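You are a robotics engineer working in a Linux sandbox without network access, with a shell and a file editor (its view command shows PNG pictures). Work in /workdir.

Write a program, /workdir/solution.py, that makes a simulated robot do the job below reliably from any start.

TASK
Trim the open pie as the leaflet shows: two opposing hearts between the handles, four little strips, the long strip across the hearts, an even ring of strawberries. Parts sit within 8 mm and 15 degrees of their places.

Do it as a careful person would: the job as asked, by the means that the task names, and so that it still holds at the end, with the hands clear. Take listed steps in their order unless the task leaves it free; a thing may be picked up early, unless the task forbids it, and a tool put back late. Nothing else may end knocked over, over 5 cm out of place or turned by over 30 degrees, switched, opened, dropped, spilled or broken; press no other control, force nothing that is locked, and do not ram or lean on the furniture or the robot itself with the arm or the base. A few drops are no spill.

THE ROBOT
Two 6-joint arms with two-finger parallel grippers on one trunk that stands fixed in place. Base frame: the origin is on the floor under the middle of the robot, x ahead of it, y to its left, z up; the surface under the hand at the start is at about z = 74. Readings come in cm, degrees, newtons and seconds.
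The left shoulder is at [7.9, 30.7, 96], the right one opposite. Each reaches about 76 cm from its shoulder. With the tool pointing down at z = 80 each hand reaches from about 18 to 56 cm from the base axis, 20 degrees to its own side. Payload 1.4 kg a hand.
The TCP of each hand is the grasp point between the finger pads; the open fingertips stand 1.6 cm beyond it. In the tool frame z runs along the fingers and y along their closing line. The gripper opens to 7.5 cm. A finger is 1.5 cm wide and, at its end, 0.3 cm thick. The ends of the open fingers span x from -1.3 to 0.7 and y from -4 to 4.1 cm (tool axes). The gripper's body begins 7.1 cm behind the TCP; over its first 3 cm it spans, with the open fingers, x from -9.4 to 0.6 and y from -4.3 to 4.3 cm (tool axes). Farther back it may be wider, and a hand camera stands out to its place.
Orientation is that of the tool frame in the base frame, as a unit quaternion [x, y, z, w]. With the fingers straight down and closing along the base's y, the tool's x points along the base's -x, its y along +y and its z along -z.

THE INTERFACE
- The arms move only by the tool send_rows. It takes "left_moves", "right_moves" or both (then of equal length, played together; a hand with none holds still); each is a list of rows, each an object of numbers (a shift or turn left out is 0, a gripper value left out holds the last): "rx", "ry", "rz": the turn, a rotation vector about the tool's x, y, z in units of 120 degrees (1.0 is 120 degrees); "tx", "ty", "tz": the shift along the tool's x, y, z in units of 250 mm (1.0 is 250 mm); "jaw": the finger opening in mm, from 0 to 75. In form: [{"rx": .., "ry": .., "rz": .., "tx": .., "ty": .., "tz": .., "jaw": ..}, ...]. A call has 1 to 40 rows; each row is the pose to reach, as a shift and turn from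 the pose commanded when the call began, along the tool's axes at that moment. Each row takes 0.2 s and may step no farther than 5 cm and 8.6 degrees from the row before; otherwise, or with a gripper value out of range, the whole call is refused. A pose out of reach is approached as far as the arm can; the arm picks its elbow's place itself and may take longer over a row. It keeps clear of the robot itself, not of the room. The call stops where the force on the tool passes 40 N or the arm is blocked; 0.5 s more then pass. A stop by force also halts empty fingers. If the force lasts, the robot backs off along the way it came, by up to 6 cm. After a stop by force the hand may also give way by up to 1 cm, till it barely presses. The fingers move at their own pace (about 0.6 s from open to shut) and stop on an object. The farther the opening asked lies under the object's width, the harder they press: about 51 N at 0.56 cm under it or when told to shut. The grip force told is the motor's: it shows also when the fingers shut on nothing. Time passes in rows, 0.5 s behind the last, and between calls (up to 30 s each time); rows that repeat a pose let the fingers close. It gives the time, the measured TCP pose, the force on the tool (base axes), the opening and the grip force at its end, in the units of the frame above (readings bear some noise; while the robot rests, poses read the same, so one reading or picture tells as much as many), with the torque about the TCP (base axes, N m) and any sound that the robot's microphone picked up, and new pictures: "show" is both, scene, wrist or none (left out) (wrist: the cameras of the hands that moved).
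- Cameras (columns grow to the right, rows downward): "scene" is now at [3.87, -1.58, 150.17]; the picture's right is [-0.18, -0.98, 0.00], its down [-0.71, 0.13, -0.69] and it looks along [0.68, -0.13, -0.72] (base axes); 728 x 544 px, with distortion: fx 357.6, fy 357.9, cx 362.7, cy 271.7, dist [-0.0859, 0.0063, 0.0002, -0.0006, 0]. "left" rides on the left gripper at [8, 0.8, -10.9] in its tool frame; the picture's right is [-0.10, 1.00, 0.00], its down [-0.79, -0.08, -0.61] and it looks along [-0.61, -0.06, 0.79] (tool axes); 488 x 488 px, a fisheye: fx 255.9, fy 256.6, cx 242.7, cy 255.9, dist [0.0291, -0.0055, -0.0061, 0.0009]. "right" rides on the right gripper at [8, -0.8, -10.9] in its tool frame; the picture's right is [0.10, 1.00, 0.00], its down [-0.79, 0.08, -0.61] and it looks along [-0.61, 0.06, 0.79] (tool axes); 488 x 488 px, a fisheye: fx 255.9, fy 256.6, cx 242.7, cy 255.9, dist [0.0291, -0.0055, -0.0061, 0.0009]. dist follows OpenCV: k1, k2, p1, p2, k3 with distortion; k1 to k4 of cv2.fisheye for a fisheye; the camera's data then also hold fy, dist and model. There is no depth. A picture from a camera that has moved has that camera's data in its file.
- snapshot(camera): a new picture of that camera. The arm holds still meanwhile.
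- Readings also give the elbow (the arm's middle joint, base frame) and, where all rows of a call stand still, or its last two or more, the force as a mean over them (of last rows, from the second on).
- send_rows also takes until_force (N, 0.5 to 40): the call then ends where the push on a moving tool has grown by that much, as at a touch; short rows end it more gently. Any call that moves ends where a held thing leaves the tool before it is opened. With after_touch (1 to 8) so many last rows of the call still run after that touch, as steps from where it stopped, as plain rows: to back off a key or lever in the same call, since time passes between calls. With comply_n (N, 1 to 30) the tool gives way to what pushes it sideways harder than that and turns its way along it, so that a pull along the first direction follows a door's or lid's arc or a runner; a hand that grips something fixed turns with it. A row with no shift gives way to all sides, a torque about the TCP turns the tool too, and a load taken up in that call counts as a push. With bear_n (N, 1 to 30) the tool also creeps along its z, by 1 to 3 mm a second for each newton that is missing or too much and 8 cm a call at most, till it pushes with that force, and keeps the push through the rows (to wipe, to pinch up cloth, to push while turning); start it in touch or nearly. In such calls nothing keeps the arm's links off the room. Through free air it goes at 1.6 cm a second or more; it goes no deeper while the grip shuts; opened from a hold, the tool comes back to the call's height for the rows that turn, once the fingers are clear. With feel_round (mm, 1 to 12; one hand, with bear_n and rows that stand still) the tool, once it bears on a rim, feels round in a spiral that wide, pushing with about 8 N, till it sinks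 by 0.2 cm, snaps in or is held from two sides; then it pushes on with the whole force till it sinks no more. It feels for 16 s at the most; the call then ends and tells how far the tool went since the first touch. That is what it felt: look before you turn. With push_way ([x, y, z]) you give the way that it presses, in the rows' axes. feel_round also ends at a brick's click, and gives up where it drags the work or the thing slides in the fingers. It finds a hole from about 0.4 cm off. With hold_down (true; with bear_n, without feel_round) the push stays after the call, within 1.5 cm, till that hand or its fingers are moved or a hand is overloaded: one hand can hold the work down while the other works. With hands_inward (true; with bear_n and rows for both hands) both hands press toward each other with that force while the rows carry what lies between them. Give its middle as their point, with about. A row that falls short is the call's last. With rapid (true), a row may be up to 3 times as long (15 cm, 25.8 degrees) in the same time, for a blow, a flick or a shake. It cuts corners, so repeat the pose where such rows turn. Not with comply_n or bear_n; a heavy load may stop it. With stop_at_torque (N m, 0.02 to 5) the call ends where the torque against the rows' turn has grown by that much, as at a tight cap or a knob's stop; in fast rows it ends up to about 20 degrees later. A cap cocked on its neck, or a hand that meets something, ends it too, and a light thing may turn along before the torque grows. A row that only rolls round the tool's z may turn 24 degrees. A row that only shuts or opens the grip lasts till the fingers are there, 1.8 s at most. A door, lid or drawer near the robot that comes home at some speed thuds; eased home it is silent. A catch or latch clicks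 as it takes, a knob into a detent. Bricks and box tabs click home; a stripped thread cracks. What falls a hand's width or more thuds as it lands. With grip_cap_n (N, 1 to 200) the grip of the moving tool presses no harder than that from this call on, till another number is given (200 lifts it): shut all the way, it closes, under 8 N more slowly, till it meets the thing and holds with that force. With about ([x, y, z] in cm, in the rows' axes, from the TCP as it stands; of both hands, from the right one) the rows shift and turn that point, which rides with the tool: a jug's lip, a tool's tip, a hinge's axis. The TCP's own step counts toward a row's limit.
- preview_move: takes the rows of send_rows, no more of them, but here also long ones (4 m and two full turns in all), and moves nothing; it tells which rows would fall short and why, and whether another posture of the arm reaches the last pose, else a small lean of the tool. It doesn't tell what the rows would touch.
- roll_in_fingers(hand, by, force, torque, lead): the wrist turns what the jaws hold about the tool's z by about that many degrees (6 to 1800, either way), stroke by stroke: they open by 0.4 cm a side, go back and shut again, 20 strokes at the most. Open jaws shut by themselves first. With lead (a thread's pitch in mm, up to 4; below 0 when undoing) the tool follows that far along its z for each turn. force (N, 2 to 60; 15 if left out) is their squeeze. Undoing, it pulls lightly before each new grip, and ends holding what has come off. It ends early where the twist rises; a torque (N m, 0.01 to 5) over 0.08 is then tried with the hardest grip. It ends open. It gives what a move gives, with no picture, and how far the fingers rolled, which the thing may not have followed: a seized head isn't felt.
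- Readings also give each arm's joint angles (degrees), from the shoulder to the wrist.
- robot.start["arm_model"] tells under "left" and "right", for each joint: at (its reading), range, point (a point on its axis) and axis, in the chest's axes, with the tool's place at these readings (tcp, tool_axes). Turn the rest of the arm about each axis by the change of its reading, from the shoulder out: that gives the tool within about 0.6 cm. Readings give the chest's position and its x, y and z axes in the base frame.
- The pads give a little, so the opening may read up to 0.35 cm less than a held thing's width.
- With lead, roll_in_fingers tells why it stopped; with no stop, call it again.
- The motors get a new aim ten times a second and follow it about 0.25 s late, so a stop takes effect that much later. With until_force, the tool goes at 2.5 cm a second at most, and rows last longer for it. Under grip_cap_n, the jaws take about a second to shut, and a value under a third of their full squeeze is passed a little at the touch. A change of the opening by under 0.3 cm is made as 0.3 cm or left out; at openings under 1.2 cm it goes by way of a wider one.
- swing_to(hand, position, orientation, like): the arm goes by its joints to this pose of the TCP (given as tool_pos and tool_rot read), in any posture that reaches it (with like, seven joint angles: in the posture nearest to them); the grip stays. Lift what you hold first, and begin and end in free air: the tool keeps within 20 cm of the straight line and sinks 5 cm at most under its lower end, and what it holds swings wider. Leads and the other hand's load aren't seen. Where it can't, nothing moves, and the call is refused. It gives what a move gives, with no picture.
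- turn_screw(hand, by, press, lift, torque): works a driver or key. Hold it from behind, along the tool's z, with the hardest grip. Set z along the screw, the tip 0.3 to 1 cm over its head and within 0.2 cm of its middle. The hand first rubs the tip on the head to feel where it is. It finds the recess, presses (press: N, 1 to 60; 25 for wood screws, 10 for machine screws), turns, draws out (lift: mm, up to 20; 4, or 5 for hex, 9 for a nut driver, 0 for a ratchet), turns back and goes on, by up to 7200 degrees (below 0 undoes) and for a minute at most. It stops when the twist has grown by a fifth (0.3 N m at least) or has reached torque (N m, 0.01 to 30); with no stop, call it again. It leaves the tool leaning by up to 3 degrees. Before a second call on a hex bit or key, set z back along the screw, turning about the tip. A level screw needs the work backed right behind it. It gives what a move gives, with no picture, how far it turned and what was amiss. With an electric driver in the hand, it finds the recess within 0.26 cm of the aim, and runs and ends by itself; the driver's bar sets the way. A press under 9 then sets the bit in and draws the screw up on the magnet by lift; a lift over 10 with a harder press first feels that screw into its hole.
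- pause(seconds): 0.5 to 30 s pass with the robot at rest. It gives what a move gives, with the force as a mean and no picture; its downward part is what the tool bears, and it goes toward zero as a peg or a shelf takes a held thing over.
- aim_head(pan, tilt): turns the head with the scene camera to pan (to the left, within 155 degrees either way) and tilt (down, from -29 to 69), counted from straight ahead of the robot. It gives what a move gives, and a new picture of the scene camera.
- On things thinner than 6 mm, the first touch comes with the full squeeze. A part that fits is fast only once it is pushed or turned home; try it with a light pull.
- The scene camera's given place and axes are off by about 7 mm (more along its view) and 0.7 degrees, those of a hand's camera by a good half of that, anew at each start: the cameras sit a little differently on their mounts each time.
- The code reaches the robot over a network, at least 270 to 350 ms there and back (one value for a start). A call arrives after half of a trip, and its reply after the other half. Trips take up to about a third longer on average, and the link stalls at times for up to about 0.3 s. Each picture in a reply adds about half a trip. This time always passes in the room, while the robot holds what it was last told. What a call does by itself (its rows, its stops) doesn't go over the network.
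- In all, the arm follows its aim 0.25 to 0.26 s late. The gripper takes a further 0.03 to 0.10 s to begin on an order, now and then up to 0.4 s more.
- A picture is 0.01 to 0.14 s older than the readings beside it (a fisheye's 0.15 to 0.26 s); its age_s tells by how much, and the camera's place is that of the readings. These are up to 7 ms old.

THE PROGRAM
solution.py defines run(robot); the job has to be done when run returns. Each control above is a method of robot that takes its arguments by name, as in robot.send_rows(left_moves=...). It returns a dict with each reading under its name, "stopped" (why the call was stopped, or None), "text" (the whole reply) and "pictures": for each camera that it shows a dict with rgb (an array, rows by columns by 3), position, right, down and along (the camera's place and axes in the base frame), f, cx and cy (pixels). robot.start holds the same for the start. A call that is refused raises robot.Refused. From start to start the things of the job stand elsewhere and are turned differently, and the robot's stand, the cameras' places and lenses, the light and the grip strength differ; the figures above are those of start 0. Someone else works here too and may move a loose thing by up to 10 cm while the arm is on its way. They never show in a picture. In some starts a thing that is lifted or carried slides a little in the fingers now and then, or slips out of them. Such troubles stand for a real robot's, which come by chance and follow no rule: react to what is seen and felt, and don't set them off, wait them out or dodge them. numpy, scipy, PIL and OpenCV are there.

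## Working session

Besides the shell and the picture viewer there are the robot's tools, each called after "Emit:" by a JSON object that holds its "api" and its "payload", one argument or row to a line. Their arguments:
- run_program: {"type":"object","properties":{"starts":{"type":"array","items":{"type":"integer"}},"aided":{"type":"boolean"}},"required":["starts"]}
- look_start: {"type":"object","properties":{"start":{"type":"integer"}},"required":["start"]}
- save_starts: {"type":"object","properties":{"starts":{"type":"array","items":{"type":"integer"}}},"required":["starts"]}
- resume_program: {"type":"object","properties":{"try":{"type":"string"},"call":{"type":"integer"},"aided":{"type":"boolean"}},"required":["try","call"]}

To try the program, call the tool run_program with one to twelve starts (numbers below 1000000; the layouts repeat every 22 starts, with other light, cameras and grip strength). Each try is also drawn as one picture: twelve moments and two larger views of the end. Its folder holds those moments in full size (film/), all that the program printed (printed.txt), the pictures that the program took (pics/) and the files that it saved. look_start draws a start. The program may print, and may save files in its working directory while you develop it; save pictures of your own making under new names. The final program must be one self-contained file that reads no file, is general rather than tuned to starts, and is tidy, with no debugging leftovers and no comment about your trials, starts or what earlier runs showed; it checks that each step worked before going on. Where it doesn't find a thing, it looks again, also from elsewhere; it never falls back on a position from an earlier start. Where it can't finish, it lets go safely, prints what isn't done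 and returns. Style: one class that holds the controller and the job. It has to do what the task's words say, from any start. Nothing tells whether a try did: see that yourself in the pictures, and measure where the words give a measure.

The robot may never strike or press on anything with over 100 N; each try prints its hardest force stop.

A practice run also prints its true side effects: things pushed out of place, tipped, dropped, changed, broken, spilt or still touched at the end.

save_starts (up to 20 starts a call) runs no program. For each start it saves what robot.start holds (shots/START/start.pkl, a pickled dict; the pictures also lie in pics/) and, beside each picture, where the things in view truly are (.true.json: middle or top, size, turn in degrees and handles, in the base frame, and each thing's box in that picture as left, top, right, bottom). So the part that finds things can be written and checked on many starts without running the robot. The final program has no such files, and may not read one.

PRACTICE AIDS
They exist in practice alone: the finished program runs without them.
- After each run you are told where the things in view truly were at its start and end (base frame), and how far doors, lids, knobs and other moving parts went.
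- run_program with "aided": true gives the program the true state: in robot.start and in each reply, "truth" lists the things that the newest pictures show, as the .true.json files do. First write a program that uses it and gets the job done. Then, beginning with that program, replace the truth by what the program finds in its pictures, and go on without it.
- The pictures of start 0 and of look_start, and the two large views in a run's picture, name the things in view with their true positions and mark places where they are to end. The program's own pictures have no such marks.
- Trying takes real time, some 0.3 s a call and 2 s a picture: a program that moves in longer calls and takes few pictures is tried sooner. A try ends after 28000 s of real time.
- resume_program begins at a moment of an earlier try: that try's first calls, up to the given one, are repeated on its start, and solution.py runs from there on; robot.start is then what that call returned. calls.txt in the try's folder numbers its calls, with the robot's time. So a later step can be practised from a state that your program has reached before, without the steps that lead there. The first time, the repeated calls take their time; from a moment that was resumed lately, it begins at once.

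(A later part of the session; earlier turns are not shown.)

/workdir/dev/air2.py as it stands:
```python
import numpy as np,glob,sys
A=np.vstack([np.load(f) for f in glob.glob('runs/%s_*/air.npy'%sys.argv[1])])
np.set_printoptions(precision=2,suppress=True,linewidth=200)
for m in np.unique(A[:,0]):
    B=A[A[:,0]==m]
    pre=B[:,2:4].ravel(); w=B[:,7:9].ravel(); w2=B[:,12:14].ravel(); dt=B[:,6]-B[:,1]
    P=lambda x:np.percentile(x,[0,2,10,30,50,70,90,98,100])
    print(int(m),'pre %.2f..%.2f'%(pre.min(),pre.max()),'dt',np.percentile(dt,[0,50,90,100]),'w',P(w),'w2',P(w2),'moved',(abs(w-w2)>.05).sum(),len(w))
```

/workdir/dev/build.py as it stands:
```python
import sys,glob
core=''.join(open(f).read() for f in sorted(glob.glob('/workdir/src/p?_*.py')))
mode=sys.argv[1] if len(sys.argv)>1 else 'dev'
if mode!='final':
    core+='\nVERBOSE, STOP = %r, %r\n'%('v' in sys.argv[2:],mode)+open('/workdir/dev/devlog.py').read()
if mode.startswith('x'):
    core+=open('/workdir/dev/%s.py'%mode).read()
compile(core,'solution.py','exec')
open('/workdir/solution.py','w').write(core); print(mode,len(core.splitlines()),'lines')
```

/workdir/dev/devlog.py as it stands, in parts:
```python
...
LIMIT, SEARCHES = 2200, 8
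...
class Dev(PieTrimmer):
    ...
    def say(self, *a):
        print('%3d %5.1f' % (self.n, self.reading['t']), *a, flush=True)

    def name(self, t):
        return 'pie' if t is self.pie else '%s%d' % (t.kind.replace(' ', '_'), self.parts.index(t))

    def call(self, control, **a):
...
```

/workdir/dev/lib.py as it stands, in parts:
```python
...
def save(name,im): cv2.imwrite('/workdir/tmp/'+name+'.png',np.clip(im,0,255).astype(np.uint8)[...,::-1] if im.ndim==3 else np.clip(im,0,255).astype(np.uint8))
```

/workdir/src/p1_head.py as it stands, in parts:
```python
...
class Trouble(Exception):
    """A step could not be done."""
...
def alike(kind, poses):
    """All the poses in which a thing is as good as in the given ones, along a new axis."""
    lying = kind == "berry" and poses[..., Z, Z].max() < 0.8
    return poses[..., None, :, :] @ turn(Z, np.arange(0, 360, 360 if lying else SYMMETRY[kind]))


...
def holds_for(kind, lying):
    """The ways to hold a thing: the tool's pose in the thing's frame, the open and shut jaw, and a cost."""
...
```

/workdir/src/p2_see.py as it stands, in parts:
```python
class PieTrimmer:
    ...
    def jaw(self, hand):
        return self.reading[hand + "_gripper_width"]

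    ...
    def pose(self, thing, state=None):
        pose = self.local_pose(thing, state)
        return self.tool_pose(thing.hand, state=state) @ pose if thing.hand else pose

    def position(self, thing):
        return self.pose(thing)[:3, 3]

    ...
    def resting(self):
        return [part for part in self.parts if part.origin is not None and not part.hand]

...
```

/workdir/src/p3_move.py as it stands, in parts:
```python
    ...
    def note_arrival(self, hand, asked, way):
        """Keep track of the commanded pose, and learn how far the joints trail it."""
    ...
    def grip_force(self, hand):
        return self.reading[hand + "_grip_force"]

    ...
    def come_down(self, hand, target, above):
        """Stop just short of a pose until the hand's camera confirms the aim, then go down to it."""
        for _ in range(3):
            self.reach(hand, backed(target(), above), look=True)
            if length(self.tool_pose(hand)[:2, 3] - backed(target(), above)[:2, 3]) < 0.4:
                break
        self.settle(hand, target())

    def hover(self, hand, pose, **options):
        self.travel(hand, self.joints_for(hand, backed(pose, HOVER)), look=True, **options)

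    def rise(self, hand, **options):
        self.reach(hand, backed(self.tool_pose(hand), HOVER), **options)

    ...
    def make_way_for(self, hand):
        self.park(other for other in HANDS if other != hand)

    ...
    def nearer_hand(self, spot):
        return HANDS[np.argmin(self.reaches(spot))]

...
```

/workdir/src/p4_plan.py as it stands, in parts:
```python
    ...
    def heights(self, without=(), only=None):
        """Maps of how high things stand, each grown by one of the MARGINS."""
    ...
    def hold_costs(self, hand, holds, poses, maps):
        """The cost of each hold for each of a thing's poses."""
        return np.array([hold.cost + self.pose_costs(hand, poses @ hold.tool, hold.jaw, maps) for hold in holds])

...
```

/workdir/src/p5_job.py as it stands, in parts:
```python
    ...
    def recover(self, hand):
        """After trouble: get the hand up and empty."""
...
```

Emit:
{"api": "run_program", "payload": {
  "starts": [3,11,5,2,7]
}}

```text
start 3: the program ran to its end; ended at 1098 s after 744 calls; force stops 0; side effects: none; picture: runs/030_start3/film.png
truly, at the start (base frame, cm): thick pastry heart middle [57.8, 35.4, 75.2], turned -117.0 degrees; thick pastry heart middle [55.0, 27.5, 75.2], turned -101.0 degrees; little pastry strip middle [50.5, 40.6, 75.2], turned -23.0 degrees; little pastry strip middle [48.9, 36.2, 75.2], turned -15.0 degrees; little pastry strip middle [47.4, 31.7, 75.2], turned -23.0 degrees; little pastry strip middle [45.8, 27.3, 75.2], turned -15.0 degrees; long pastry strip middle [45.5, 20.7, 75.2], turned 133.0 degrees; hulled strawberry middle [52.1, -44.5, 76.5], turned -139.0 degrees; hulled strawberry middle [71.8, -39.6, 75.7], turned 129.0 degrees; hulled strawberry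 middle [64.5, -40.4, 76.5], turned -166.0 degrees; hulled strawberry middle [72.3, -29.7, 75.7], turned -141.0 degrees; hulled strawberry middle [28.1, -29.7, 75.7], turned -14.0 degrees; hulled strawberry middle [49.7, -51.3, 75.7], turned -38.0 degrees; hulled strawberry middle [38.8, -46.8, 75.7], turned -65.0 degrees; hulled strawberry middle [61.2, -33.6, 76.5], turned -80.0 degrees; hulled strawberry middle [35.5, -38.4, 75.7], turned -142.0 degrees
truly, at the end (base frame, cm): thick pastry heart middle [57.8, 35.4, 75.2], turned -117.0 degrees; thick pastry heart middle [55.0, 27.5, 75.2], turned -101.0 degrees; little pastry strip middle [50.5, 40.6, 75.2], turned -23.0 degrees; little pastry strip middle [48.9, 36.2, 75.2], turned -15.0 degrees; little pastry strip middle [47.4, 31.7, 75.2], turned -23.0 degrees; little pastry strip middle [45.8, 27.3, 75.2], turned -15.0 degrees; long pastry strip middle [45.5, 20.7, 75.2], turned 133.0 degrees; hulled strawberry middle [52.1, -44.5, 76.5], turned -139.0 degrees; hulled strawberry middle [71.8, -39.6, 75.7], turned 129.0 degrees; hulled strawberry middle [64.5, -40.4, 76.5], turned -166.0 degrees; hulled strawberry middle [72.3, -29.7, 75.7], turned -141.0 degrees; hulled strawberry middle [28.1, -29.7, 75.7], turned -14.0 degrees; hulled strawberry middle [49.7, -51.3, 75.7], turned -38.0 degrees; hulled strawberry middle [38.8, -46.8, 75.7], turned -65.0 degrees; hulled strawberry middle [61.2, -33.6, 76.5], turned -80.0 degrees; hulled strawberry middle [35.5, -38.4, 75.7], turned -142.0 degrees

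start 11: the program ran to its end; ended at 1077 s after 744 calls; force stops 0; side effects: none; picture: runs/030_start11/film.png
truly, at the start (base frame, cm): thick pastry heart middle [54.9, 36.0, 75.2], turned -93.0 degrees; thick pastry heart middle [55.7, 27.7, 75.2], turned -77.0 degrees; little pastry strip middle [46.1, 37.7, 75.2], turned 1.0 degrees; little pastry strip middle [46.5, 33.1, 75.2], turned 9.0 degrees; little pastry strip middle [46.9, 28.4, 75.2], turned 1.0 degrees; little pastry strip middle [47.3, 23.7, 75.2], turned 9.0 degrees; long pastry strip middle [51.4, 19.0, 75.2], turned 7.0 degrees; hulled strawberry middle [39.1, -42.9, 75.7], turned -18.0 degrees; hulled strawberry middle [77.0, -25.7, 75.7], turned -34.0 degrees; hulled strawberry middle [54.9, -35.2, 76.5], turned 167.0 degrees; hulled strawberry middle [69.7, -52.0, 75.2], turned 163.0 degrees; hulled strawberry middle [66.8, -32.5, 76.5], turned 36.0 degrees; hulled strawberry middle [55.5, -25.5, 76.5], turned -131.0 degrees; hulled strawberry middle [47.0, -40.6, 75.7], turned 65.0 degrees; hulled strawberry middle [78.6, -32.0, 75.7], turned 24.0 degrees; hulled strawberry middle [59.1, -53.1, 75.7], turned 180.0 degrees
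truly, at the end (base frame, cm): thick pastry heart middle [54.9, 36.0, 75.2], turned -93.0 degrees; thick pastry heart middle [55.7, 27.7, 75.2], turned -77.0 degrees; little pastry strip middle [46.1, 37.7, 75.2], turned 1.0 degrees; little pastry strip middle [46.5, 33.1, 75.2], turned 9.0 degrees; little pastry strip middle [46.9, 28.4, 75.2], turned 1.0 degrees; little pastry strip middle [47.3, 23.7, 75.2], turned 9.0 degrees; long pastry strip middle [51.4, 19.0, 75.2], turned 7.0 degrees; hulled strawberry middle [39.1, -42.9, 75.7], turned -18.0 degrees; hulled strawberry middle [77.0, -25.7, 75.7], turned -34.0 degrees; hulled strawberry middle [54.9, -35.2, 76.5], turned 167.0 degrees; hulled strawberry middle [69.7, -52.0, 75.2], turned 163.0 degrees; hulled strawberry middle [66.8, -32.5, 76.5], turned 36.0 degrees; hulled strawberry middle [55.5, -25.5, 76.5], turned -131.0 degrees; hulled strawberry middle [47.0, -40.6, 75.7], turned 65.0 degrees; hulled strawberry middle [78.6, -32.0, 75.7], turned 24.0 degrees; hulled strawberry middle [59.1, -53.1, 75.7], turned 180.0 degrees

start 5: the program ran to its end; ended at 1128 s after 744 calls; force stops 0; side effects: none; picture: runs/030_start5/film.png
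truly, at the start (base frame, cm): thick pastry heart middle [48.6, 7.5, 75.2], turned 11.0 degrees; thick pastry heart middle [44.6, -1.0, 75.2], turned 46.0 degrees; little pastry strip middle [39.4, 11.7, 75.2], turned -13.0 degrees; little pastry strip middle [38.7, 7.1, 75.2], turned -5.0 degrees; little pastry strip middle [37.9, 2.4, 75.2], turned -13.0 degrees; little pastry strip middle [37.1, -2.2, 75.2], turned -5.0 degrees; long pastry strip middle [38.7, -9.4, 75.2], turned -13.0 degrees; hulled strawberry middle [55.0, -69.5, 76.5], turned -40.0 degrees; hulled strawberry middle [64.1, -60.5, 75.7], turned 109.0 degrees; hulled strawberry middle [26.5, -46.2, 75.7], turned -25.0 degrees; hulled strawberry middle [44.4, -78.7, 75.7], turned 143.0 degrees; hulled strawberry middle [64.6, -77.1, 75.7], turned -73.0 degrees; hulled strawberry middle [73.1, -50.6, 75.7], turned -103.0 degrees; hulled strawberry middle [24.8, -59.4, 75.7], turned 127.0 degrees; hulled strawberry middle [56.2, -60.9, 76.5], turned -114.0 degrees; hulled strawberry middle [37.7, -39.3, 75.7], turned 112.0 degrees
truly, at the end (base frame, cm): thick pastry heart middle [48.6, 7.5, 75.2], turned 11.0 degrees; thick pastry heart middle [44.6, -1.0, 75.2], turned 46.0 degrees; little pastry strip middle [39.4, 11.7, 75.2], turned -13.0 degrees; little pastry strip middle [38.7, 7.1, 75.2], turned -5.0 degrees; little pastry strip middle [37.9, 2.4, 75.2], turned -13.0 degrees; little pastry strip middle [37.1, -2.2, 75.2], turned -5.0 degrees; long pastry strip middle [38.7, -9.4, 75.2], turned -13.0 degrees; hulled strawberry middle [55.0, -69.5, 76.5], turned -40.0 degrees; hulled strawberry middle [64.1, -60.5, 75.7], turned 109.0 degrees; hulled strawberry middle [26.5, -46.2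, 75.7], turned -25.0 degrees; hulled strawberry middle [44.4, -78.7, 75.7], turned 143.0 degrees; hulled strawberry middle [64.6, -77.1, 75.7], turned -73.0 degrees; hulled strawberry middle [73.1, -50.6, 75.7], turned -103.0 degrees; hulled strawberry middle [24.8, -59.4, 75.7], turned 127.0 degrees; hulled strawberry middle [56.2, -60.9, 76.5], turned -114.0 degrees; hulled strawberry middle [37.7, -39.3, 75.7], turned 112.0 degrees

start 2: the program ran to its end; ended at 1092 s after 744 calls; force stops 0; side effects: none; picture: runs/030_start2/film.png
truly, at the start (base frame, cm): thick pastry heart middle [54.9, 43.0, 75.2], turned -112.0 degrees; thick pastry heart middle [51.2, 35.6, 75.2], turned -98.0 degrees; little pastry strip middle [46.0, 48.5, 75.2], turned -20.0 degrees; little pastry strip middle [44.7, 44.0, 75.2], turned -12.0 degrees; little pastry strip middle [43.4, 39.4, 75.2], turned -20.0 degrees; little pastry strip middle [42.0, 34.9, 75.2], turned -12.0 degrees; long pastry strip middle [44.1, 29.1, 75.2], turned -14.0 degrees; hulled strawberry middle [70.2, -23.6, 75.7], turned 51.0 degrees; hulled strawberry middle [58.3, -16.9, 76.5], turned -105.0 degrees; hulled strawberry middle [44.3, -8.1, 75.7], turned 87.0 degrees; hulled strawberry middle [39.7, -28.5, 75.7], turned 177.0 degrees; hulled strawberry middle [72.0, -18.4, 75.7], turned -178.0 degrees; hulled strawberry middle [57.5, -47.7, 75.7], turned 7.0 degrees; hulled strawberry middle [43.3, -38.9, 75.7], turned -131.0 degrees; hulled strawberry middle [33.4, -22.1, 75.7], turned 68.0 degrees; hulled strawberry middle [50.3, -17.1, 76.5], turned 162.0 degrees
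truly, at the end (base frame, cm): thick pastry heart middle [54.9, 43.0, 75.2], turned -112.0 degrees; thick pastry heart middle [51.2, 35.6, 75.2], turned -98.0 degrees; little pastry strip middle [46.0, 48.5, 75.2], turned -20.0 degrees; little pastry strip middle [44.7, 44.0, 75.2], turned -12.0 degrees; little pastry strip middle [43.4, 39.4, 75.2], turned -20.0 degrees; little pastry strip middle [42.0, 34.9, 75.2], turned -12.0 degrees; long pastry strip middle [44.1, 29.1, 75.2], turned -14.0 degrees; hulled strawberry middle [70.2, -23.6, 75.7], turned 51.0 degrees; hulled strawberry middle [58.3, -16.9, 76.5], turned -105.0 degrees; hulled strawberry middle [44.3, -8.1, 75.7], turned 87.0 degrees; hulled strawberry middle [39.7, -28.5, 75.7], turned 177.0 degrees; hulled strawberry middle [72.0, -18.4, 75.7], turned -178.0 degrees; hulled strawberry middle [57.5, -47.7, 75.7], turned 7.0 degrees; hulled strawberry middle [43.3, -38.9, 75.7], turned -131.0 degrees; hulled strawberry middle [33.4, -22.1, 75.7], turned 68.0 degrees; hulled strawberry middle [50.3, -17.1, 76.5], turned 162.0 degrees

start 7: the program ran to its end; ended at 1124 s after 744 calls; force stops 0; side effects: none; picture: runs/030_start7/film.png
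truly, at the start (base frame, cm): thick pastry heart middle [57.1, 29.7, 75.2], turned -47.0 degrees; thick pastry heart middle [54.3, 22.6, 75.2], turned -88.0 degrees; little pastry strip middle [46.9, 34.4, 75.2], turned -10.0 degrees; little pastry strip middle [46.4, 29.7, 75.2], turned -2.0 degrees; little pastry strip middle [44.6, 25.4, 75.2], turned 141.0 degrees; little pastry strip middle [45.3, 20.4, 75.2], turned -2.0 degrees; long pastry strip middle [48.4, 15.0, 75.2], turned -4.0 degrees; hulled strawberry middle [67.3, -51.7, 75.7], turned 14.0 degrees; hulled strawberry middle [77.7, -37.9, 75.7], turned -135.0 degrees; hulled strawberry middle [32.0, -52.6, 75.7], turned 6.0 degrees; hulled strawberry middle [74.4, -29.2, 75.7], turned 15.0 degrees; hulled strawberry middle [41.2, -51.6, 75.7], turned -8.0 degrees; hulled strawberry middle [57.6, -61.3, 75.7], turned -56.0 degrees; hulled strawberry middle [58.5, -30.0, 76.5], turned 92.0 degrees; hulled strawberry middle [49.4, -49.9, 76.5], turned 47.0 degrees; hulled strawberry middle [54.1, -35.7, 76.5], turned -156.0 degrees
truly, at the end (base frame, cm): thick pastry heart middle [57.1, 29.7, 75.2], turned -47.0 degrees; thick pastry heart middle [54.3, 22.6, 75.2], turned -88.0 degrees; little pastry strip middle [46.9, 34.4, 75.2], turned -10.0 degrees; little pastry strip middle [46.4, 29.7, 75.2], turned -2.0 degrees; little pastry strip middle [44.6, 25.4, 75.2], turned 141.0 degrees; little pastry strip middle [45.3, 20.4, 75.2], turned -2.0 degrees; long pastry strip middle [48.4, 15.0, 75.2], turned -4.0 degrees; hulled strawberry middle [67.3, -51.7, 75.7], turned 14.0 degrees; hulled strawberry middle [77.7, -37.9, 75.7], turned -135.0 degrees; hulled strawberry middle [32.0, -52.6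, 75.7], turned 6.0 degrees; hulled strawberry middle [74.4, -29.2, 75.7], turned 15.0 degrees; hulled strawberry middle [41.2, -51.6, 75.7], turned -8.0 degrees; hulled strawberry middle [57.6, -61.3, 75.7], turned -56.0 degrees; hulled strawberry middle [58.5, -30.0, 76.5], turned 92.0 degrees; hulled strawberry middle [49.4, -49.9, 76.5], turned 47.0 degrees; hulled strawberry middle [54.1, -35.7, 76.5], turned -156.0 degrees
```

```bash
cd /workdir; python dev/air2.py 030
```

```text
0 pre 3.70..3.79 dt [1.  1.2 1.6 1.7] w [3.26 3.26 3.26 3.3  3.3  3.31 3.33 3.35 3.36] w2 [3.26 3.26 3.26 3.3  3.3  3.31 3.33 3.35 3.36] moved 0 120
1 pre 3.70..3.79 dt [1.2 1.4 1.5 1.7] w [3.26 3.26 3.26 3.3  3.3  3.31 3.33 3.35 3.36] w2 [3.26 3.26 3.26 3.3  3.3  3.31 3.33 3.35 3.36] moved 0 120
2 pre 3.70..3.79 dt [1.  1.6 1.6 1.7] w [3.38 3.38 3.39 3.41 3.42 3.44 3.47 3.48 3.48] w2 [3.38 3.38 3.39 3.41 3.42 3.44 3.47 3.48 3.48] moved 0 120
3 pre 3.70..3.79 dt [1.2 1.3 1.3 1.8] w [3.38 3.38 3.39 3.41 3.42 3.44 3.47 3.48 3.48] w2 [3.38 3.38 3.39 3.41 3.42 3.44 3.47 3.48 3.48] moved 0 120
4 pre 3.70..3.79 dt [1.  1.3 1.6 1.7] w [3.26 3.26 3.26 3.3  3.3  3.31 3.33 3.35 3.36] w2 [3.26 3.26 3.26 3.3  3.3  3.31 3.33 3.35 3.36] moved 0 120
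5 pre 3.70..3.79 dt [1.  1.6 1.6 1.7] w [3.38 3.38 3.39 3.41 3.42 3.44 3.47 3.48 3.48] w2 [3.38 3.38 3.39 3.41 3.42 3.44 3.47 3.48 3.48] moved 0 120
6 pre 3.70..3.79 dt [1.  1.2 1.6 1.8] w [3.41 3.41 3.43 3.47 3.48 3.7  3.71 3.72 3.72] w2 [3.41 3.41 3.43 3.47 3.48 3.7  3.71 3.72 3.72] moved 0 120
7 pre 3.70..3.79 dt [1.  1.1 1.1 1.2] w [3.7  3.7  3.7  3.71 3.72 3.74 3.78 3.78 3.79] w2 [3.7  3.7  3.7  3.71 3.72 3.74 3.78 3.78 3.79] moved 0 120
8 pre 3.70..3.79 dt [1.   1.25 1.4  1.5 ] w [3.04 3.04 3.06 3.08 3.1  3.11 3.12 3.16 3.16] w2 [3.04 3.04 3.06 3.08 3.1  3.11 3.12 3.16 3.16] moved 0 120
9 pre 4.84..4.95 dt [1.2 1.3 1.4 1.7] w [3.26 3.26 3.26 3.3  3.3  3.31 3.33 3.35 3.36] w2 [3.26 3.26 3.26 3.3  3.3  3.31 3.33 3.35 3.36] moved 0 120
10 pre 4.84..4.95 dt [1.2  1.3  1.41 1.6 ] w [3.26 3.26 3.26 3.3  3.3  3.31 3.33 3.35 3.36] w2 [3.26 3.26 3.26 3.3  3.3  3.31 3.33 3.35 3.36] moved 0 120
11 pre 4.25..4.37 dt [1.  1.3 1.4 1.5] w [3.26 3.26 3.26 3.3  3.3  3.31 3.33 3.35 3.36] w2 [3.26 3.26 3.26 3.3  3.3  3.31 3.33 3.35 3.36] moved 0 120
12 pre 4.25..4.37 dt [2.8  2.9  2.91 3.4 ] w [3.26 3.28 3.35 3.38 3.4  3.41 3.43 3.43 3.46] w2 [3.26 3.28 3.35 3.38 3.4  3.41 3.43 3.43 3.46] moved 0 120
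13 pre 3.86..3.98 dt [1.2  1.3  1.41 1.8 ] w [3.25 3.26 3.26 3.28 3.3  3.31 3.33 3.35 3.36] w2 [3.25 3.26 3.26 3.28 3.3  3.31 3.33 3.35 3.36] moved 0 120
14 pre 3.70..3.79 dt [1.   1.55 1.6  1.8 ] w [3.34 3.34 3.36 3.38 3.4  3.41 3.43 3.43 3.46] w2 [3.34 3.34 3.36 3.38 3.4  3.41 3.43 3.43 3.46] moved 0 120
15 pre 3.70..3.79 dt [1.  1.4 1.6 1.8] w [3.31 3.31 3.32 3.35 3.37 3.39 3.41 3.41 3.41] w2 [3.31 3.31 3.32 3.35 3.37 3.39 3.41 3.41 3.41] moved 0 120
```

```bash
cd /workdir; cat > dev/xdepth.py <<'E'


class Dev(Dev):
    def G(self, hand, rows, cap=200):
        t = self.reading['t']
        self.call('send_rows', **{hand + '_moves': [{'jaw': 10.0 * j} for j in rows]}, show='none', grip_cap_n=cap)
        self.note_arrival(hand, self.arms[hand].command, np.zeros(6))
        return [self.reading['t'] - t, self.jaw(hand), self.grip_force(hand), bool(self.reading['stopped'])]

    def P(self, hand, s=0.7):
        self.call('pause', seconds=s)
        return [self.jaw(hand), self.grip_force(hand)]

    def trials(self, hand, w, i):
        for d in (0.06, 0.11, 0.16, 0.21, 0.26, 0.31):
            for rep in range(4):
                short = rep % 2
                a = self.G(hand, [w + 0.68])
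                if short:
                    a = self.G(hand, [w - d + 0.32])
                b = self.G(hand, [w - d])
                self.data.append([i, w, d, short] + a + b + self.P(hand))

    def fetch_pie(self):
        global LIMIT
        self.data = []
        K = lambda k: [p for p in self.resting() if p.kind == k]
        for i, (thing, w) in enumerate(zip(K('long strip') + K('little strip') + K('heart'), (1.1, 1.4, 3.6, 1.4, 3.6, 4.23, 4.23))):
            holds = [h for h in holds_for(thing.kind, False) if h.width == w]
            if not holds:
                continue
            starts, maps = alike(thing.kind, self.pose(thing)), self.heights([thing])
            hand = self.nearer_hand(self.position(thing))
            costs = self.hold_costs(hand, holds, starts, maps)
            k, s = np.unravel_index(np.argmin(costs), costs.shape)
            if not np.isfinite(costs[k, s]):
                continue
            hold, start = holds[k], starts[s]
            target = lambda: max(alike(thing.kind, self.pose(thing)), key=lambda pose: np.sum(pose[:3, :3] * start[:3, :3])) @ hold.tool
            try:
                self.make_way_for(hand)
                self.hover(hand, target(), jaw=hold.jaw + 0.4)
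                self.come_down(hand, target, 1.5)
                self.say('PART', i, self.name(thing), self.position(thing))
                self.trials(hand, w, i)
                self.G(hand, [w + 1.0])
                self.rise(hand, look=True)
            except Trouble as e:
                print('Trouble', e)
                self.recover(hand)
            np.save('grip.npy', np.array(self.data, float))
        raise Trouble('stop')


def run(robot):
    import contextlib
    with open('log.txt', 'w') as f, contextlib.redirect_stdout(f):
        Dev(robot).run()
E
python dev/build.py xdepth
```

```text
xdepth 1802 lines
```

Emit:
{"api": "run_program", "payload": {
  "starts": [3,11,5,2,7,8]
}}

```text
start 3: the program ran to its end; ended at 1011 s after 648 calls; force stops 0; side effects: tart bit0 broken; tart bit1 broken; tart bit3 broken; tart band broken; picture: runs/031_start3/film.png
truly, at the start (base frame, cm): thick pastry heart middle [57.8, 35.4, 75.2], turned -117.0 degrees; thick pastry heart middle [55.0, 27.5, 75.2], turned -101.0 degrees; little pastry strip middle [50.5, 40.6, 75.2], turned -23.0 degrees; little pastry strip middle [48.9, 36.2, 75.2], turned -15.0 degrees; little pastry strip middle [47.4, 31.7, 75.2], turned -23.0 degrees; little pastry strip middle [45.8, 27.3, 75.2], turned -15.0 degrees; long pastry strip middle [45.5, 20.7, 75.2], turned 133.0 degrees; hulled strawberry middle [52.1, -44.5, 76.5], turned -139.0 degrees; hulled strawberry middle [71.8, -39.6, 75.7], turned 129.0 degrees; hulled strawberry middle [64.5, -40.4, 76.5], turned -166.0 degrees; hulled strawberry middle [72.3, -29.7, 75.7], turned -141.0 degrees; hulled strawberry middle [28.1, -29.7, 75.7], turned -14.0 degrees; hulled strawberry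 middle [49.7, -51.3, 75.7], turned -38.0 degrees; hulled strawberry middle [38.8, -46.8, 75.7], turned -65.0 degrees; hulled strawberry middle [61.2, -33.6, 76.5], turned -80.0 degrees; hulled strawberry middle [35.5, -38.4, 75.7], turned -142.0 degrees
truly, at the end (base frame, cm): thick pastry heart middle [56.2, 36.4, 75.2], turned -130.0 degrees; thick pastry heart middle [52.6, 28.7, 75.2], turned -114.0 degrees; little pastry strip middle [47.8, 40.0, 75.2], turned -24.0 degrees; little pastry strip middle [46.1, 37.4, 75.2], turned -51.0 degrees; little pastry strip middle [45.1, 34.1, 75.2], turned -28.0 degrees; little pastry strip middle [44.4, 29.3, 75.2], turned -21.0 degrees; long pastry strip middle [43.7, 24.6, 75.2], turned 128.0 degrees; hulled strawberry middle [52.1, -44.5, 76.5], turned -139.0 degrees; hulled strawberry middle [71.8, -39.6, 75.7], turned 129.0 degrees; hulled strawberry middle [64.5, -40.4, 76.5], turned -166.0 degrees; hulled strawberry middle [72.3, -29.7, 75.7], turned -141.0 degrees; hulled strawberry middle [28.1, -29.7, 75.7], turned -14.0 degrees; hulled strawberry middle [49.7, -51.3, 75.7], turned -38.0 degrees; hulled strawberry middle [38.8, -46.8, 75.7], turned -65.0 degrees; hulled strawberry middle [61.2, -33.6, 76.5], turned -80.0 degrees; hulled strawberry middle [35.5, -38.4, 75.7], turned -142.0 degrees

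start 11: the program ran to its end; ended at 998 s after 648 calls; force stops 0; side effects: tart bit0 broken; tart band broken; picture: runs/031_start11/film.png
truly, at the start (base frame, cm): thick pastry heart middle [54.9, 36.0, 75.2], turned -93.0 degrees; thick pastry heart middle [55.7, 27.7, 75.2], turned -77.0 degrees; little pastry strip middle [46.1, 37.7, 75.2], turned 1.0 degrees; little pastry strip middle [46.5, 33.1, 75.2], turned 9.0 degrees; little pastry strip middle [46.9, 28.4, 75.2], turned 1.0 degrees; little pastry strip middle [47.3, 23.7, 75.2], turned 9.0 degrees; long pastry strip middle [51.4, 19.0, 75.2], turned 7.0 degrees; hulled strawberry middle [39.1, -42.9, 75.7], turned -18.0 degrees; hulled strawberry middle [77.0, -25.7, 75.7], turned -34.0 degrees; hulled strawberry middle [54.9, -35.2, 76.5], turned 167.0 degrees; hulled strawberry middle [69.7, -52.0, 75.2], turned 163.0 degrees; hulled strawberry middle [66.8, -32.5, 76.5], turned 36.0 degrees; hulled strawberry middle [55.5, -25.5, 76.5], turned -131.0 degrees; hulled strawberry middle [47.0, -40.6, 75.7], turned 65.0 degrees; hulled strawberry middle [78.6, -32.0, 75.7], turned 24.0 degrees; hulled strawberry middle [59.1, -53.1, 75.7], turned 180.0 degrees
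truly, at the end (base frame, cm): thick pastry heart middle [55.3, 36.3, 75.2], turned -96.0 degrees; thick pastry heart middle [56.1, 27.7, 75.2], turned -74.0 degrees; little pastry strip middle [46.4, 37.8, 75.2], turned 1.0 degrees; little pastry strip middle [46.5, 33.3, 75.2], turned 9.0 degrees; little pastry strip middle [47.2, 28.7, 75.2], turned 2.0 degrees; little pastry strip middle [47.3, 24.0, 75.2], turned 8.0 degrees; long pastry strip middle [51.6, 19.3, 75.2], turned 7.0 degrees; hulled strawberry middle [39.1, -42.9, 75.7], turned -18.0 degrees; hulled strawberry middle [77.0, -25.7, 75.7], turned -34.0 degrees; hulled strawberry middle [54.9, -35.2, 76.5], turned 167.0 degrees; hulled strawberry middle [69.7, -52.0, 75.2], turned 163.0 degrees; hulled strawberry middle [66.8, -32.5, 76.5], turned 36.0 degrees; hulled strawberry middle [55.5, -25.5, 76.5], turned -131.0 degrees; hulled strawberry middle [47.0, -40.6, 75.7], turned 65.0 degrees; hulled strawberry middle [78.6, -32.0, 75.7], turned 24.0 degrees; hulled strawberry middle [59.1, -53.1, 75.7], turned 180.0 degrees

start 5: the program ran to its end; ended at 1066 s after 651 calls; force stops 0; side effects: tart heart0 broken; tart bit2 broken; picture: runs/031_start5/film.png
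truly, at the start (base frame, cm): thick pastry heart middle [48.6, 7.5, 75.2], turned 11.0 degrees; thick pastry heart middle [44.6, -1.0, 75.2], turned 46.0 degrees; little pastry strip middle [39.4, 11.7, 75.2], turned -13.0 degrees; little pastry strip middle [38.7, 7.1, 75.2], turned -5.0 degrees; little pastry strip middle [37.9, 2.4, 75.2], turned -13.0 degrees; little pastry strip middle [37.1, -2.2, 75.2], turned -5.0 degrees; long pastry strip middle [38.7, -9.4, 75.2], turned -13.0 degrees; hulled strawberry middle [55.0, -69.5, 76.5], turned -40.0 degrees; hulled strawberry middle [64.1, -60.5, 75.7], turned 109.0 degrees; hulled strawberry middle [26.5, -46.2, 75.7], turned -25.0 degrees; hulled strawberry middle [44.4, -78.7, 75.7], turned 143.0 degrees; hulled strawberry middle [64.6, -77.1, 75.7], turned -73.0 degrees; hulled strawberry middle [73.1, -50.6, 75.7], turned -103.0 degrees; hulled strawberry middle [24.8, -59.4, 75.7], turned 127.0 degrees; hulled strawberry middle [56.2, -60.9, 76.5], turned -114.0 degrees; hulled strawberry middle [37.7, -39.3, 75.7], turned 112.0 degrees
truly, at the end (base frame, cm): thick pastry heart middle [50.6, 9.8, 75.2], turned 5.0 degrees; thick pastry heart middle [46.0, 1.2, 75.2], turned 41.0 degrees; little pastry strip middle [42.1, 14.6, 75.2], turned -18.0 degrees; little pastry strip middle [39.1, 10.5, 75.2], turned -9.0 degrees; little pastry strip middle [39.6, 5.1, 75.2], turned -17.0 degrees; little pastry strip middle [38.4, 1.3, 75.2], turned -11.0 degrees; long pastry strip middle [38.4, -9.3, 74.4], turned -11.0 degrees; hulled strawberry middle [55.0, -69.5, 76.5], turned -40.0 degrees; hulled strawberry middle [64.1, -60.5, 75.7], turned 109.0 degrees; hulled strawberry middle [26.5, -46.2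, 75.7], turned -25.0 degrees; hulled strawberry middle [44.4, -78.7, 75.7], turned 143.0 degrees; hulled strawberry middle [64.6, -77.1, 75.7], turned -73.0 degrees; hulled strawberry middle [73.1, -50.6, 75.7], turned -103.0 degrees; hulled strawberry middle [24.8, -59.4, 75.7], turned 127.0 degrees; hulled strawberry middle [56.2, -60.9, 76.5], turned -114.0 degrees; hulled strawberry middle [37.7, -39.3, 75.7], turned 112.0 degrees

start 2: the program ran to its end; ended at 1012 s after 653 calls; force stops 0; side effects: tart bit0 broken; tart bit2 broken; picture: runs/031_start2/film.png
truly, at the start (base frame, cm): thick pastry heart middle [54.9, 43.0, 75.2], turned -112.0 degrees; thick pastry heart middle [51.2, 35.6, 75.2], turned -98.0 degrees; little pastry strip middle [46.0, 48.5, 75.2], turned -20.0 degrees; little pastry strip middle [44.7, 44.0, 75.2], turned -12.0 degrees; little pastry strip middle [43.4, 39.4, 75.2], turned -20.0 degrees; little pastry strip middle [42.0, 34.9, 75.2], turned -12.0 degrees; long pastry strip middle [44.1, 29.1, 75.2], turned -14.0 degrees; hulled strawberry middle [70.2, -23.6, 75.7], turned 51.0 degrees; hulled strawberry middle [58.3, -16.9, 76.5], turned -105.0 degrees; hulled strawberry middle [44.3, -8.1, 75.7], turned 87.0 degrees; hulled strawberry middle [39.7, -28.5, 75.7], turned 177.0 degrees; hulled strawberry middle [72.0, -18.4, 75.7], turned -178.0 degrees; hulled strawberry middle [57.5, -47.7, 75.7], turned 7.0 degrees; hulled strawberry middle [43.3, -38.9, 75.7], turned -131.0 degrees; hulled strawberry middle [33.4, -22.1, 75.7], turned 68.0 degrees; hulled strawberry middle [50.3, -17.1, 76.5], turned 162.0 degrees
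truly, at the end (base frame, cm): thick pastry heart middle [57.0, 42.9, 75.2], turned -113.0 degrees; thick pastry heart middle [53.6, 35.3, 75.2], turned -94.0 degrees; little pastry strip middle [47.7, 47.4, 75.2], turned -16.0 degrees; little pastry strip middle [50.1, 42.3, 75.2], turned -13.0 degrees; little pastry strip middle [45.7, 38.6, 75.2], turned -16.0 degrees; little pastry strip middle [41.0, 35.3, 74.9], turned -11.0 degrees; long pastry strip middle [47.3, 28.3, 75.2], turned -10.0 degrees; hulled strawberry middle [70.2, -23.6, 75.7], turned 51.0 degrees; hulled strawberry middle [58.3, -16.9, 76.5], turned -105.0 degrees; hulled strawberry middle [44.3, -8.1, 75.7], turned 87.0 degrees; hulled strawberry middle [39.7, -28.5, 75.7], turned 177.0 degrees; hulled strawberry middle [72.0, -18.4, 75.7], turned -178.0 degrees; hulled strawberry middle [57.5, -47.7, 75.7], turned 7.0 degrees; hulled strawberry middle [43.3, -38.9, 75.7], turned -131.0 degrees; hulled strawberry middle [33.4, -22.1, 75.7], turned 68.0 degrees; hulled strawberry middle [50.3, -17.1, 76.5], turned 162.0 degrees

start 7: the program ran to its end; ended at 1046 s after 652 calls; force stops 0; side effects: tart bit1 broken; tart bit2 broken; picture: runs/031_start7/film.png
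truly, at the start (base frame, cm): thick pastry heart middle [57.1, 29.7, 75.2], turned -47.0 degrees; thick pastry heart middle [54.3, 22.6, 75.2], turned -88.0 degrees; little pastry strip middle [46.9, 34.4, 75.2], turned -10.0 degrees; little pastry strip middle [46.4, 29.7, 75.2], turned -2.0 degrees; little pastry strip middle [44.6, 25.4, 75.2], turned 141.0 degrees; little pastry strip middle [45.3, 20.4, 75.2], turned -2.0 degrees; long pastry strip middle [48.4, 15.0, 75.2], turned -4.0 degrees; hulled strawberry middle [67.3, -51.7, 75.7], turned 14.0 degrees; hulled strawberry middle [77.7, -37.9, 75.7], turned -135.0 degrees; hulled strawberry middle [32.0, -52.6, 75.7], turned 6.0 degrees; hulled strawberry middle [74.4, -29.2, 75.7], turned 15.0 degrees; hulled strawberry middle [41.2, -51.6, 75.7], turned -8.0 degrees; hulled strawberry middle [57.6, -61.3, 75.7], turned -56.0 degrees; hulled strawberry middle [58.5, -30.0, 76.5], turned 92.0 degrees; hulled strawberry middle [49.4, -49.9, 76.5], turned 47.0 degrees; hulled strawberry middle [54.1, -35.7, 76.5], turned -156.0 degrees
truly, at the end (base frame, cm): thick pastry heart middle [57.2, 26.2, 75.2], turned -37.0 degrees; thick pastry heart middle [54.7, 18.5, 75.2], turned -81.0 degrees; little pastry strip middle [51.3, 29.9, 75.2], turned -14.0 degrees; little pastry strip middle [46.8, 29.2, 75.2], turned -3.0 degrees; little pastry strip middle [45.2, 21.0, 75.2], turned 145.0 degrees; little pastry strip middle [46.2, 15.9, 75.2], turned 1.0 degrees; long pastry strip middle [49.5, 10.8, 75.2], turned -1.0 degrees; hulled strawberry middle [67.3, -51.7, 75.7], turned 14.0 degrees; hulled strawberry middle [77.7, -37.9, 75.7], turned -135.0 degrees; hulled strawberry middle [32.0, -52.6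, 75.7], turned 6.0 degrees; hulled strawberry middle [74.4, -29.2, 75.7], turned 15.0 degrees; hulled strawberry middle [41.2, -51.6, 75.7], turned -8.0 degrees; hulled strawberry middle [57.6, -61.3, 75.7], turned -56.0 degrees; hulled strawberry middle [58.5, -30.0, 76.5], turned 92.0 degrees; hulled strawberry middle [49.4, -49.9, 76.5], turned 47.0 degrees; hulled strawberry middle [54.1, -35.7, 76.5], turned -156.0 degrees

start 8: the program ran to its end; ended at 1028 s after 658 calls; force stops 0; side effects: tart bit0 broken; tart bit1 broken; tart band broken; picture: runs/031_start8/film.png
truly, at the start (base frame, cm): thick pastry heart middle [43.6, 2.8, 75.2], turned -124.0 degrees; thick pastry heart middle [39.9, -4.7, 75.2], turned -108.0 degrees; little pastry strip middle [37.6, 9.9, 75.2], turned -103.0 degrees; little pastry strip middle [34.8, 4.6, 75.2], turned -22.0 degrees; little pastry strip middle [32.8, 0.4, 75.2], turned -30.0 degrees; little pastry strip middle [30.7, -3.8, 75.2], turned -22.0 degrees; long pastry strip middle [31.8, -9.9, 75.2], turned -24.0 degrees; hulled strawberry middle [34.7, -44.8, 75.7], turned 77.0 degrees; hulled strawberry middle [33.6, -80.8, 75.7], turned 85.0 degrees; hulled strawberry middle [55.4, -54.4, 76.5], turned -61.0 degrees; hulled strawberry middle [26.7, -59.6, 75.7], turned -106.0 degrees; hulled strawberry middle [28.2, -34.6, 75.7], turned 51.0 degrees; hulled strawberry middle [61.2, -58.8, 75.7], turned 133.0 degrees; hulled strawberry middle [53.6, -74.5, 76.5], turned -28.0 degrees; hulled strawberry middle [28.8, -66.3, 75.7], turned 119.0 degrees; hulled strawberry middle [39.2, -57.8, 76.5], turned -96.0 degrees
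truly, at the end (base frame, cm): thick pastry heart middle [45.1, 3.9, 75.2], turned -133.0 degrees; thick pastry heart middle [40.8, -3.2, 75.2], turned -122.0 degrees; little pastry strip middle [39.7, 12.2, 75.2], turned -109.0 degrees; little pastry strip middle [35.8, 7.5, 75.2], turned -29.0 degrees; little pastry strip middle [34.4, 3.0, 75.2], turned -38.0 degrees; little pastry strip middle [32.9, -1.6, 75.2], turned -29.0 degrees; long pastry strip middle [31.0, -10.6, 74.4], turned -28.0 degrees; hulled strawberry middle [34.7, -44.8, 75.7], turned 77.0 degrees; hulled strawberry middle [33.6, -80.8, 75.7], turned 85.0 degrees; hulled strawberry middle [55.4, -54.4, 76.5], turned -61.0 degrees; hulled strawberry middle [26.7, -59.6, 75.7], turned -106.0 degrees; hulled strawberry middle [28.2, -34.6, 75.7], turned 51.0 degrees; hulled strawberry middle [61.2, -58.8, 75.7], turned 133.0 degrees; hulled strawberry middle [53.6, -74.5, 76.5], turned -28.0 degrees; hulled strawberry middle [28.8, -66.3, 75.7], turned 119.0 degrees; hulled strawberry middle [39.2, -57.8, 76.5], turned -96.0 degrees
```

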